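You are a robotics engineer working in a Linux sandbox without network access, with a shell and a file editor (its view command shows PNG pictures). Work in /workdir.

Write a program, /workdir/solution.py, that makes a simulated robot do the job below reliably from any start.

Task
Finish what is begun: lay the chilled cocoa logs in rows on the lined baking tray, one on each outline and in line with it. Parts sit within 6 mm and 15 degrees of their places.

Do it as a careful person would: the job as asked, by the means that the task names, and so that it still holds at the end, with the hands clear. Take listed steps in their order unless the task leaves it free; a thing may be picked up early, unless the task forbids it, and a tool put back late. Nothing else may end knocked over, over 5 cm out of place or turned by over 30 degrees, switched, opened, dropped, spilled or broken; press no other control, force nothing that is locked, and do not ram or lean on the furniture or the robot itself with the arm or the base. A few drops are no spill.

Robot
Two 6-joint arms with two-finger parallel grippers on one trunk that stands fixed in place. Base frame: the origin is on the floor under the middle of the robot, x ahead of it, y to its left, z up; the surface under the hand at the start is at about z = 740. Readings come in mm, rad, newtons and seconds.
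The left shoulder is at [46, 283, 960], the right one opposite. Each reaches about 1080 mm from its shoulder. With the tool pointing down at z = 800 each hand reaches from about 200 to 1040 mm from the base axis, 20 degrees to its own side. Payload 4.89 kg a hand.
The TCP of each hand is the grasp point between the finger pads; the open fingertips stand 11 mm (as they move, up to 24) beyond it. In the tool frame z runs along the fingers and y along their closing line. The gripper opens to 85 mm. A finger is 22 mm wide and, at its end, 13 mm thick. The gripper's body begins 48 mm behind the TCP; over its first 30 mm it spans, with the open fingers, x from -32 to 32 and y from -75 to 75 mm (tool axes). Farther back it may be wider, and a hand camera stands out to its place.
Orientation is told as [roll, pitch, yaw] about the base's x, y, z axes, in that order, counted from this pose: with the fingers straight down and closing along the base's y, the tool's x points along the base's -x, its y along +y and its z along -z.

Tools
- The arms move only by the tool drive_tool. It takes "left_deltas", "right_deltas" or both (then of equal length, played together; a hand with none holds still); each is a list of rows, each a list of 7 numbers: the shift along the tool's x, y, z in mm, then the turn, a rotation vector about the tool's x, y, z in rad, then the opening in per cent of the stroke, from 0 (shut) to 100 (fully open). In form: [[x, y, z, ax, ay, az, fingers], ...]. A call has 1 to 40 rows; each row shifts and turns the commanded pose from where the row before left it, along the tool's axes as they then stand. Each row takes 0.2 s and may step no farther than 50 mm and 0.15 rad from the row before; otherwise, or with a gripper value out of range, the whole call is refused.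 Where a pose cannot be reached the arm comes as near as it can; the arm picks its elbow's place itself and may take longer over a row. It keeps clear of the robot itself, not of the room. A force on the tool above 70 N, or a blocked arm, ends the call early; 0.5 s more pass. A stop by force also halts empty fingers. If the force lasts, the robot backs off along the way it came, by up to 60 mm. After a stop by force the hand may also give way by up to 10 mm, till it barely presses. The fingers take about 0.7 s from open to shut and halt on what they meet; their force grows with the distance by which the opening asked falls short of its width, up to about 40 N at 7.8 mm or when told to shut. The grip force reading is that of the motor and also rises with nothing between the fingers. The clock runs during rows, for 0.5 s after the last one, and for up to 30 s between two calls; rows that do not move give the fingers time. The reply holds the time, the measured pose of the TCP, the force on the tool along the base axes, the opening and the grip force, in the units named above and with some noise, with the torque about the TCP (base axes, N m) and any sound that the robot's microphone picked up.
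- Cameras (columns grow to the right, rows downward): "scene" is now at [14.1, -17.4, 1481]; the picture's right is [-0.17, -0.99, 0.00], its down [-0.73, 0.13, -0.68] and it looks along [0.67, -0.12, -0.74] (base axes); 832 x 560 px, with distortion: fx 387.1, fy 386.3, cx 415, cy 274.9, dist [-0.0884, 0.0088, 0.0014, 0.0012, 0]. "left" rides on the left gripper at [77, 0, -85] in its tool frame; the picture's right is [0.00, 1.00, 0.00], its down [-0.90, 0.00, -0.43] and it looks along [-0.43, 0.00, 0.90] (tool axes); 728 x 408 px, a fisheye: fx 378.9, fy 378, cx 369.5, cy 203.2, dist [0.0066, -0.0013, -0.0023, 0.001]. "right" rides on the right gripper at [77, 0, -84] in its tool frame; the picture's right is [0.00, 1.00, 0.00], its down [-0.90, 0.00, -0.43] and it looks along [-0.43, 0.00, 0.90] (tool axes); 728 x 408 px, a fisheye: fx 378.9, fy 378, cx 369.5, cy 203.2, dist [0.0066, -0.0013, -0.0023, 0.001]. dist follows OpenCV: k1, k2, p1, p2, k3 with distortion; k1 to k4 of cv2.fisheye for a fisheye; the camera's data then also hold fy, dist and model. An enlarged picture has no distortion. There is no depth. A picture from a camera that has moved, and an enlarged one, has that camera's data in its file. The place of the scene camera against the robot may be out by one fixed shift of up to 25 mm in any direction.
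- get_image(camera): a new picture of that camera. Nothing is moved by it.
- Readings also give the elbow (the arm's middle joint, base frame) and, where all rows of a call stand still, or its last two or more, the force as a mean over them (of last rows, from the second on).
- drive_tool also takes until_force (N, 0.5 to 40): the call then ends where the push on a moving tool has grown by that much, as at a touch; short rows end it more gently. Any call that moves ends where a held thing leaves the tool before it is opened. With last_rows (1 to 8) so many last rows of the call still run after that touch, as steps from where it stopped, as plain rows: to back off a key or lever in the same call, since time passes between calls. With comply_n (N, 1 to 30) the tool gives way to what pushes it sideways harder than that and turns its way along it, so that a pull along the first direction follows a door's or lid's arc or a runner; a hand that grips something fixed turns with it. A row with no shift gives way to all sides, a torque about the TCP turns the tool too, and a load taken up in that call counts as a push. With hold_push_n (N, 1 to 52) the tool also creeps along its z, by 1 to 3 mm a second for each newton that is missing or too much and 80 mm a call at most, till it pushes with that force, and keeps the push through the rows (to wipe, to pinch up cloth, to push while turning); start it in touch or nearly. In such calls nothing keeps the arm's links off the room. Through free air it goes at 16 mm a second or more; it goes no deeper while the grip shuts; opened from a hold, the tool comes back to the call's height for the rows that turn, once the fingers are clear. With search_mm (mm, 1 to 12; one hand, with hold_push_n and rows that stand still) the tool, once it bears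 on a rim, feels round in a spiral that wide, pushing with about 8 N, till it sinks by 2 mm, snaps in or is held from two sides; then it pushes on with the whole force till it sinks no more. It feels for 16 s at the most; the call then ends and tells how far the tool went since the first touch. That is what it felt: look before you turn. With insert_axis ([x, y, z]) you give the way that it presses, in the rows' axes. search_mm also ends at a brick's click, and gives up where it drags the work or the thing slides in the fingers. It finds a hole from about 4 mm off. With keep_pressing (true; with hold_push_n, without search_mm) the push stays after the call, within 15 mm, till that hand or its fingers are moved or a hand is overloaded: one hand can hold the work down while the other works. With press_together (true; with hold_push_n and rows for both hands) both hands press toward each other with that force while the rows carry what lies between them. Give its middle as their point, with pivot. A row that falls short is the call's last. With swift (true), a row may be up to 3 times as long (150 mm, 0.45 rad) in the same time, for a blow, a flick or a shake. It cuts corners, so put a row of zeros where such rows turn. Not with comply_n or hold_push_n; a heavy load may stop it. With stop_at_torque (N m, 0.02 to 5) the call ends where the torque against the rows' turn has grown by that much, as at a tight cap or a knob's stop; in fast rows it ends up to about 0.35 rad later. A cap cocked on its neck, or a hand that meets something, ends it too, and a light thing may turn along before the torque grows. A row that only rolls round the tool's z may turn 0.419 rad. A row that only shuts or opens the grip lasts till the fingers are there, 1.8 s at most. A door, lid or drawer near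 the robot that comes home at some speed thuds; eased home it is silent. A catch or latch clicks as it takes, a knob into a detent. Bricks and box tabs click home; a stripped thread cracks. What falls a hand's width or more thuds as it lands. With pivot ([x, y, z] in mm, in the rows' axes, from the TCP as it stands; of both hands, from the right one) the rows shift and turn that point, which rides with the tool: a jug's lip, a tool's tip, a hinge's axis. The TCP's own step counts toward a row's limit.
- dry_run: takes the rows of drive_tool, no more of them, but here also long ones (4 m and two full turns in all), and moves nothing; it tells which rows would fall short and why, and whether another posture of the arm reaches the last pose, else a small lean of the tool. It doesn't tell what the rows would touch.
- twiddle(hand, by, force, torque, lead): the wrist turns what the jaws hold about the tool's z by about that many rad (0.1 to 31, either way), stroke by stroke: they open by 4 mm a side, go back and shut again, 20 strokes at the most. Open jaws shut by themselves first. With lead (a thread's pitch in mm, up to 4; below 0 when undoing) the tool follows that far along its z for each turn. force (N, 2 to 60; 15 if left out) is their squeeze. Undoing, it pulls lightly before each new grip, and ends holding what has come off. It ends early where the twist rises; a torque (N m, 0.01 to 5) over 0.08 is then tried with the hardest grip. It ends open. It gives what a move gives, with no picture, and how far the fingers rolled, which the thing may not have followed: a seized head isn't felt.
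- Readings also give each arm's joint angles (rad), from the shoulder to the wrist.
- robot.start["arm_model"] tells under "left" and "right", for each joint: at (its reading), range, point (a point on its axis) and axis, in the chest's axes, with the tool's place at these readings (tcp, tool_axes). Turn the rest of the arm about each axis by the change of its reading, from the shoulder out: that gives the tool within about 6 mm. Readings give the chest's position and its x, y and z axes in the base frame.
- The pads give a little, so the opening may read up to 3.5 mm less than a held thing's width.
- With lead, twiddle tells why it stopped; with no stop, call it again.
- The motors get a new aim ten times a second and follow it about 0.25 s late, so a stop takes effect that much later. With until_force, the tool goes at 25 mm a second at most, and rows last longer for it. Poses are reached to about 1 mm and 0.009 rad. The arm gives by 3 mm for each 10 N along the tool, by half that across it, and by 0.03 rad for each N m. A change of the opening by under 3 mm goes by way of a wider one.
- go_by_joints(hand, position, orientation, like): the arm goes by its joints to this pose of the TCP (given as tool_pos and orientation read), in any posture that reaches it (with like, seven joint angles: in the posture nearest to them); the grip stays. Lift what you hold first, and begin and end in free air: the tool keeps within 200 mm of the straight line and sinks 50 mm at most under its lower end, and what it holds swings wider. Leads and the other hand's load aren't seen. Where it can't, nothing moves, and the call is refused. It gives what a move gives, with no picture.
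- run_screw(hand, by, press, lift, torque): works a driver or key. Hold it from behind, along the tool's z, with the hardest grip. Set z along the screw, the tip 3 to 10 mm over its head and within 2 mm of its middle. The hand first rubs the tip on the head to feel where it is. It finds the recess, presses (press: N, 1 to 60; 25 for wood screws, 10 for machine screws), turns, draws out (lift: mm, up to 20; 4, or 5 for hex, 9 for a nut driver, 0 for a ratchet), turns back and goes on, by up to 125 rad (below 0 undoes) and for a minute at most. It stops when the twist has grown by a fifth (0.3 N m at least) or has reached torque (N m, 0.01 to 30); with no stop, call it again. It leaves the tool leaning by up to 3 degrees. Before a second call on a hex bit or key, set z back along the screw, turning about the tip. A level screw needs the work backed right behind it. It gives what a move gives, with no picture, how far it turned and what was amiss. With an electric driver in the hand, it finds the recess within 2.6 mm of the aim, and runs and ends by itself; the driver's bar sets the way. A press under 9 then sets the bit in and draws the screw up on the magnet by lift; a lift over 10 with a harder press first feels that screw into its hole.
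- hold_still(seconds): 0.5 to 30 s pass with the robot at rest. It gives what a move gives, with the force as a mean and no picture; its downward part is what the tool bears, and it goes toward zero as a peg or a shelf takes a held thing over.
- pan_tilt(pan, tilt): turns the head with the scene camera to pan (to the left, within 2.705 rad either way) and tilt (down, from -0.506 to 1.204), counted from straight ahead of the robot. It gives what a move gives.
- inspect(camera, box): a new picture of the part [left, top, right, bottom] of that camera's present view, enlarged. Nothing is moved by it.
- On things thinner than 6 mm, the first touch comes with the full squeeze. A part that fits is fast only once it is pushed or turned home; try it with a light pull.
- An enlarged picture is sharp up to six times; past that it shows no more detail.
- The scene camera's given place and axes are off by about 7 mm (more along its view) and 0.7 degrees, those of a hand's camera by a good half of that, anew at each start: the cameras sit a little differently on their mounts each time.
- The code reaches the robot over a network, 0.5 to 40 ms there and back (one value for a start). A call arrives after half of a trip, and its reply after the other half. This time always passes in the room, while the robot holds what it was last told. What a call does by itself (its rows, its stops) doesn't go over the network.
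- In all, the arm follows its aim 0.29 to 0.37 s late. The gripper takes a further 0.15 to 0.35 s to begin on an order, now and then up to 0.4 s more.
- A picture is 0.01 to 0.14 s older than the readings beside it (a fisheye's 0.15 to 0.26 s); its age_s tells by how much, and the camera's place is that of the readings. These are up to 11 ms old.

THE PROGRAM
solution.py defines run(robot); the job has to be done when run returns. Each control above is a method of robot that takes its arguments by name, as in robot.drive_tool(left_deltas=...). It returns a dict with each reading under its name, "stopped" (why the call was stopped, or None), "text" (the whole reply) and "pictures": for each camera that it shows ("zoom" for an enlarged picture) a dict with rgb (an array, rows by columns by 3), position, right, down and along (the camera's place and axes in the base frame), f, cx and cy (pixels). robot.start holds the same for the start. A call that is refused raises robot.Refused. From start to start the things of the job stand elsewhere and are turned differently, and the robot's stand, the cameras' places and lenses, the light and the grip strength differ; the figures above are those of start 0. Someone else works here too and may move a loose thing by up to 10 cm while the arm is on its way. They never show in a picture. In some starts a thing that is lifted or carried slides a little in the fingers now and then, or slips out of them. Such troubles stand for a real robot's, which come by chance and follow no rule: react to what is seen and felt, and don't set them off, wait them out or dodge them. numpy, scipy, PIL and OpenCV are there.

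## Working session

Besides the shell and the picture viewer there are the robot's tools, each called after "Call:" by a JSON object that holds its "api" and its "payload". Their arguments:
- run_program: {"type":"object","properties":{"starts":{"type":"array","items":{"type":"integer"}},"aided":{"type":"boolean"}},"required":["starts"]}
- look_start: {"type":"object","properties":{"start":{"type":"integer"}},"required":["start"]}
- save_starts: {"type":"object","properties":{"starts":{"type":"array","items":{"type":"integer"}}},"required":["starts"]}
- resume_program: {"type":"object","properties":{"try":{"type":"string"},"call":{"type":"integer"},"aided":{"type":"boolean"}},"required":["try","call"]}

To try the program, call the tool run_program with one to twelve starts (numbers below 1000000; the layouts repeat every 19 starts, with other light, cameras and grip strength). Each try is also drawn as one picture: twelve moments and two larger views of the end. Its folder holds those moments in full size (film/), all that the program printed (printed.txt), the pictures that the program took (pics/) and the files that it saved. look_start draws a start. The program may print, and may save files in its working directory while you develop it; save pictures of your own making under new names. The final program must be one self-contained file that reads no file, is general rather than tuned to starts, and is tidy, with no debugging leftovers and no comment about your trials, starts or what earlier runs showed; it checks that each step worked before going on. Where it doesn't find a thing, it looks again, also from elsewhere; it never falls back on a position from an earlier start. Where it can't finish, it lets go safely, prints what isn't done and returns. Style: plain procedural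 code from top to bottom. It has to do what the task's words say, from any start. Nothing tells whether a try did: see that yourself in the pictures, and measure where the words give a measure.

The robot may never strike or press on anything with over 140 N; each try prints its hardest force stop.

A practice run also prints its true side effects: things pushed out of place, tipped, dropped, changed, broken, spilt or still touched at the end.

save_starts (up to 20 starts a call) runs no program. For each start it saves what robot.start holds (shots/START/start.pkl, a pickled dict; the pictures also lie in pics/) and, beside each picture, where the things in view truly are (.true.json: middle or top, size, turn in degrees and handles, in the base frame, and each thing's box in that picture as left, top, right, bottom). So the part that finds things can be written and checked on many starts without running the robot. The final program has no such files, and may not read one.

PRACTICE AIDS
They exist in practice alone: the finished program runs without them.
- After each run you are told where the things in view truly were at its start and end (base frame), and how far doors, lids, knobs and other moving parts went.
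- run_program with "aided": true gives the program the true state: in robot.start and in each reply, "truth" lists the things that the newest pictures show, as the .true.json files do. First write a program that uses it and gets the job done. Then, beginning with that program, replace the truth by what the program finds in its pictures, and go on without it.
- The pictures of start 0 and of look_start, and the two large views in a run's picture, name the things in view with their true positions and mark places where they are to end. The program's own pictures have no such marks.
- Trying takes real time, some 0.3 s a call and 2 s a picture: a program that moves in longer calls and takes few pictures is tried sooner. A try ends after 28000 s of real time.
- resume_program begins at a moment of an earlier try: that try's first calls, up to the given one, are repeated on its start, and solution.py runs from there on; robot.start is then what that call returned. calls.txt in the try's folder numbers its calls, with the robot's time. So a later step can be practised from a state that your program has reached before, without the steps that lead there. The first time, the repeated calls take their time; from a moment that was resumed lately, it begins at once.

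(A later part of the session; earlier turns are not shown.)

```bash
cd /workdir && python3 - <<'EOF'
import glob,os,cv2,numpy as np
rows=[[],[]]
for s,ks in ((1007,(30,31)),(1008,(13,14)),(1016,(35,36)),(1017,(20,21))):
    fs=sorted(glob.glob(f'runs/021_start{s}/pics/*_zoom.png'),key=lambda f:int(os.path.basename(f).split('_')[0]))
    for r,k in zip(rows,ks):
        im=cv2.resize(cv2.imread(fs[k-1])[150:600,140:590],(280,280),interpolation=cv2.INTER_AREA)
        cv2.putText(im,f'{s}:{k}',(4,20),0,0.7,(0,255,255),2); r.append(im)
cv2.imwrite('/tmp/a.png',np.vstack([np.hstack(r) for r in rows]))
EOF
```

```text
(no output)
```

View /tmp/a.png

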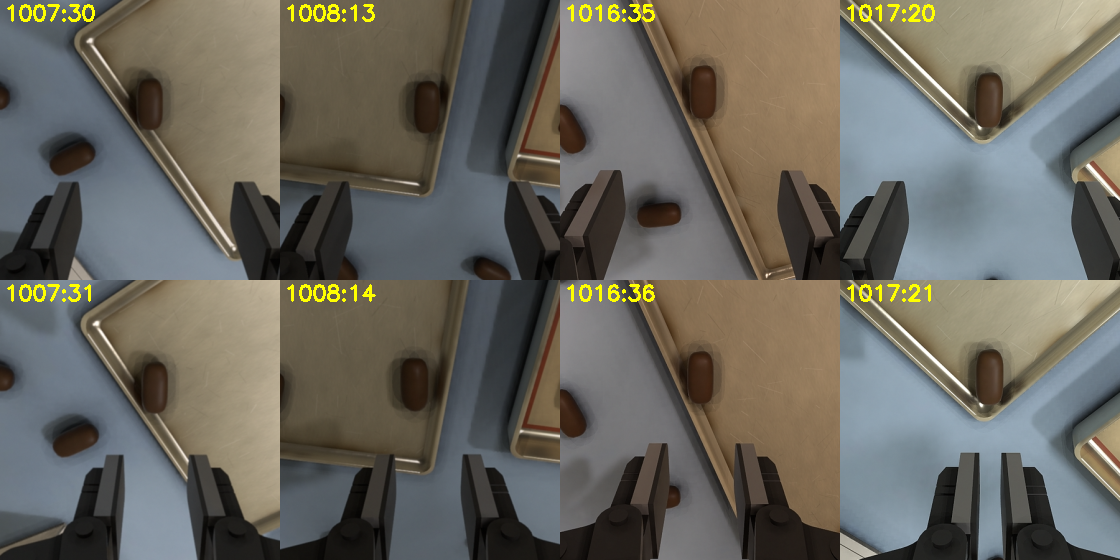

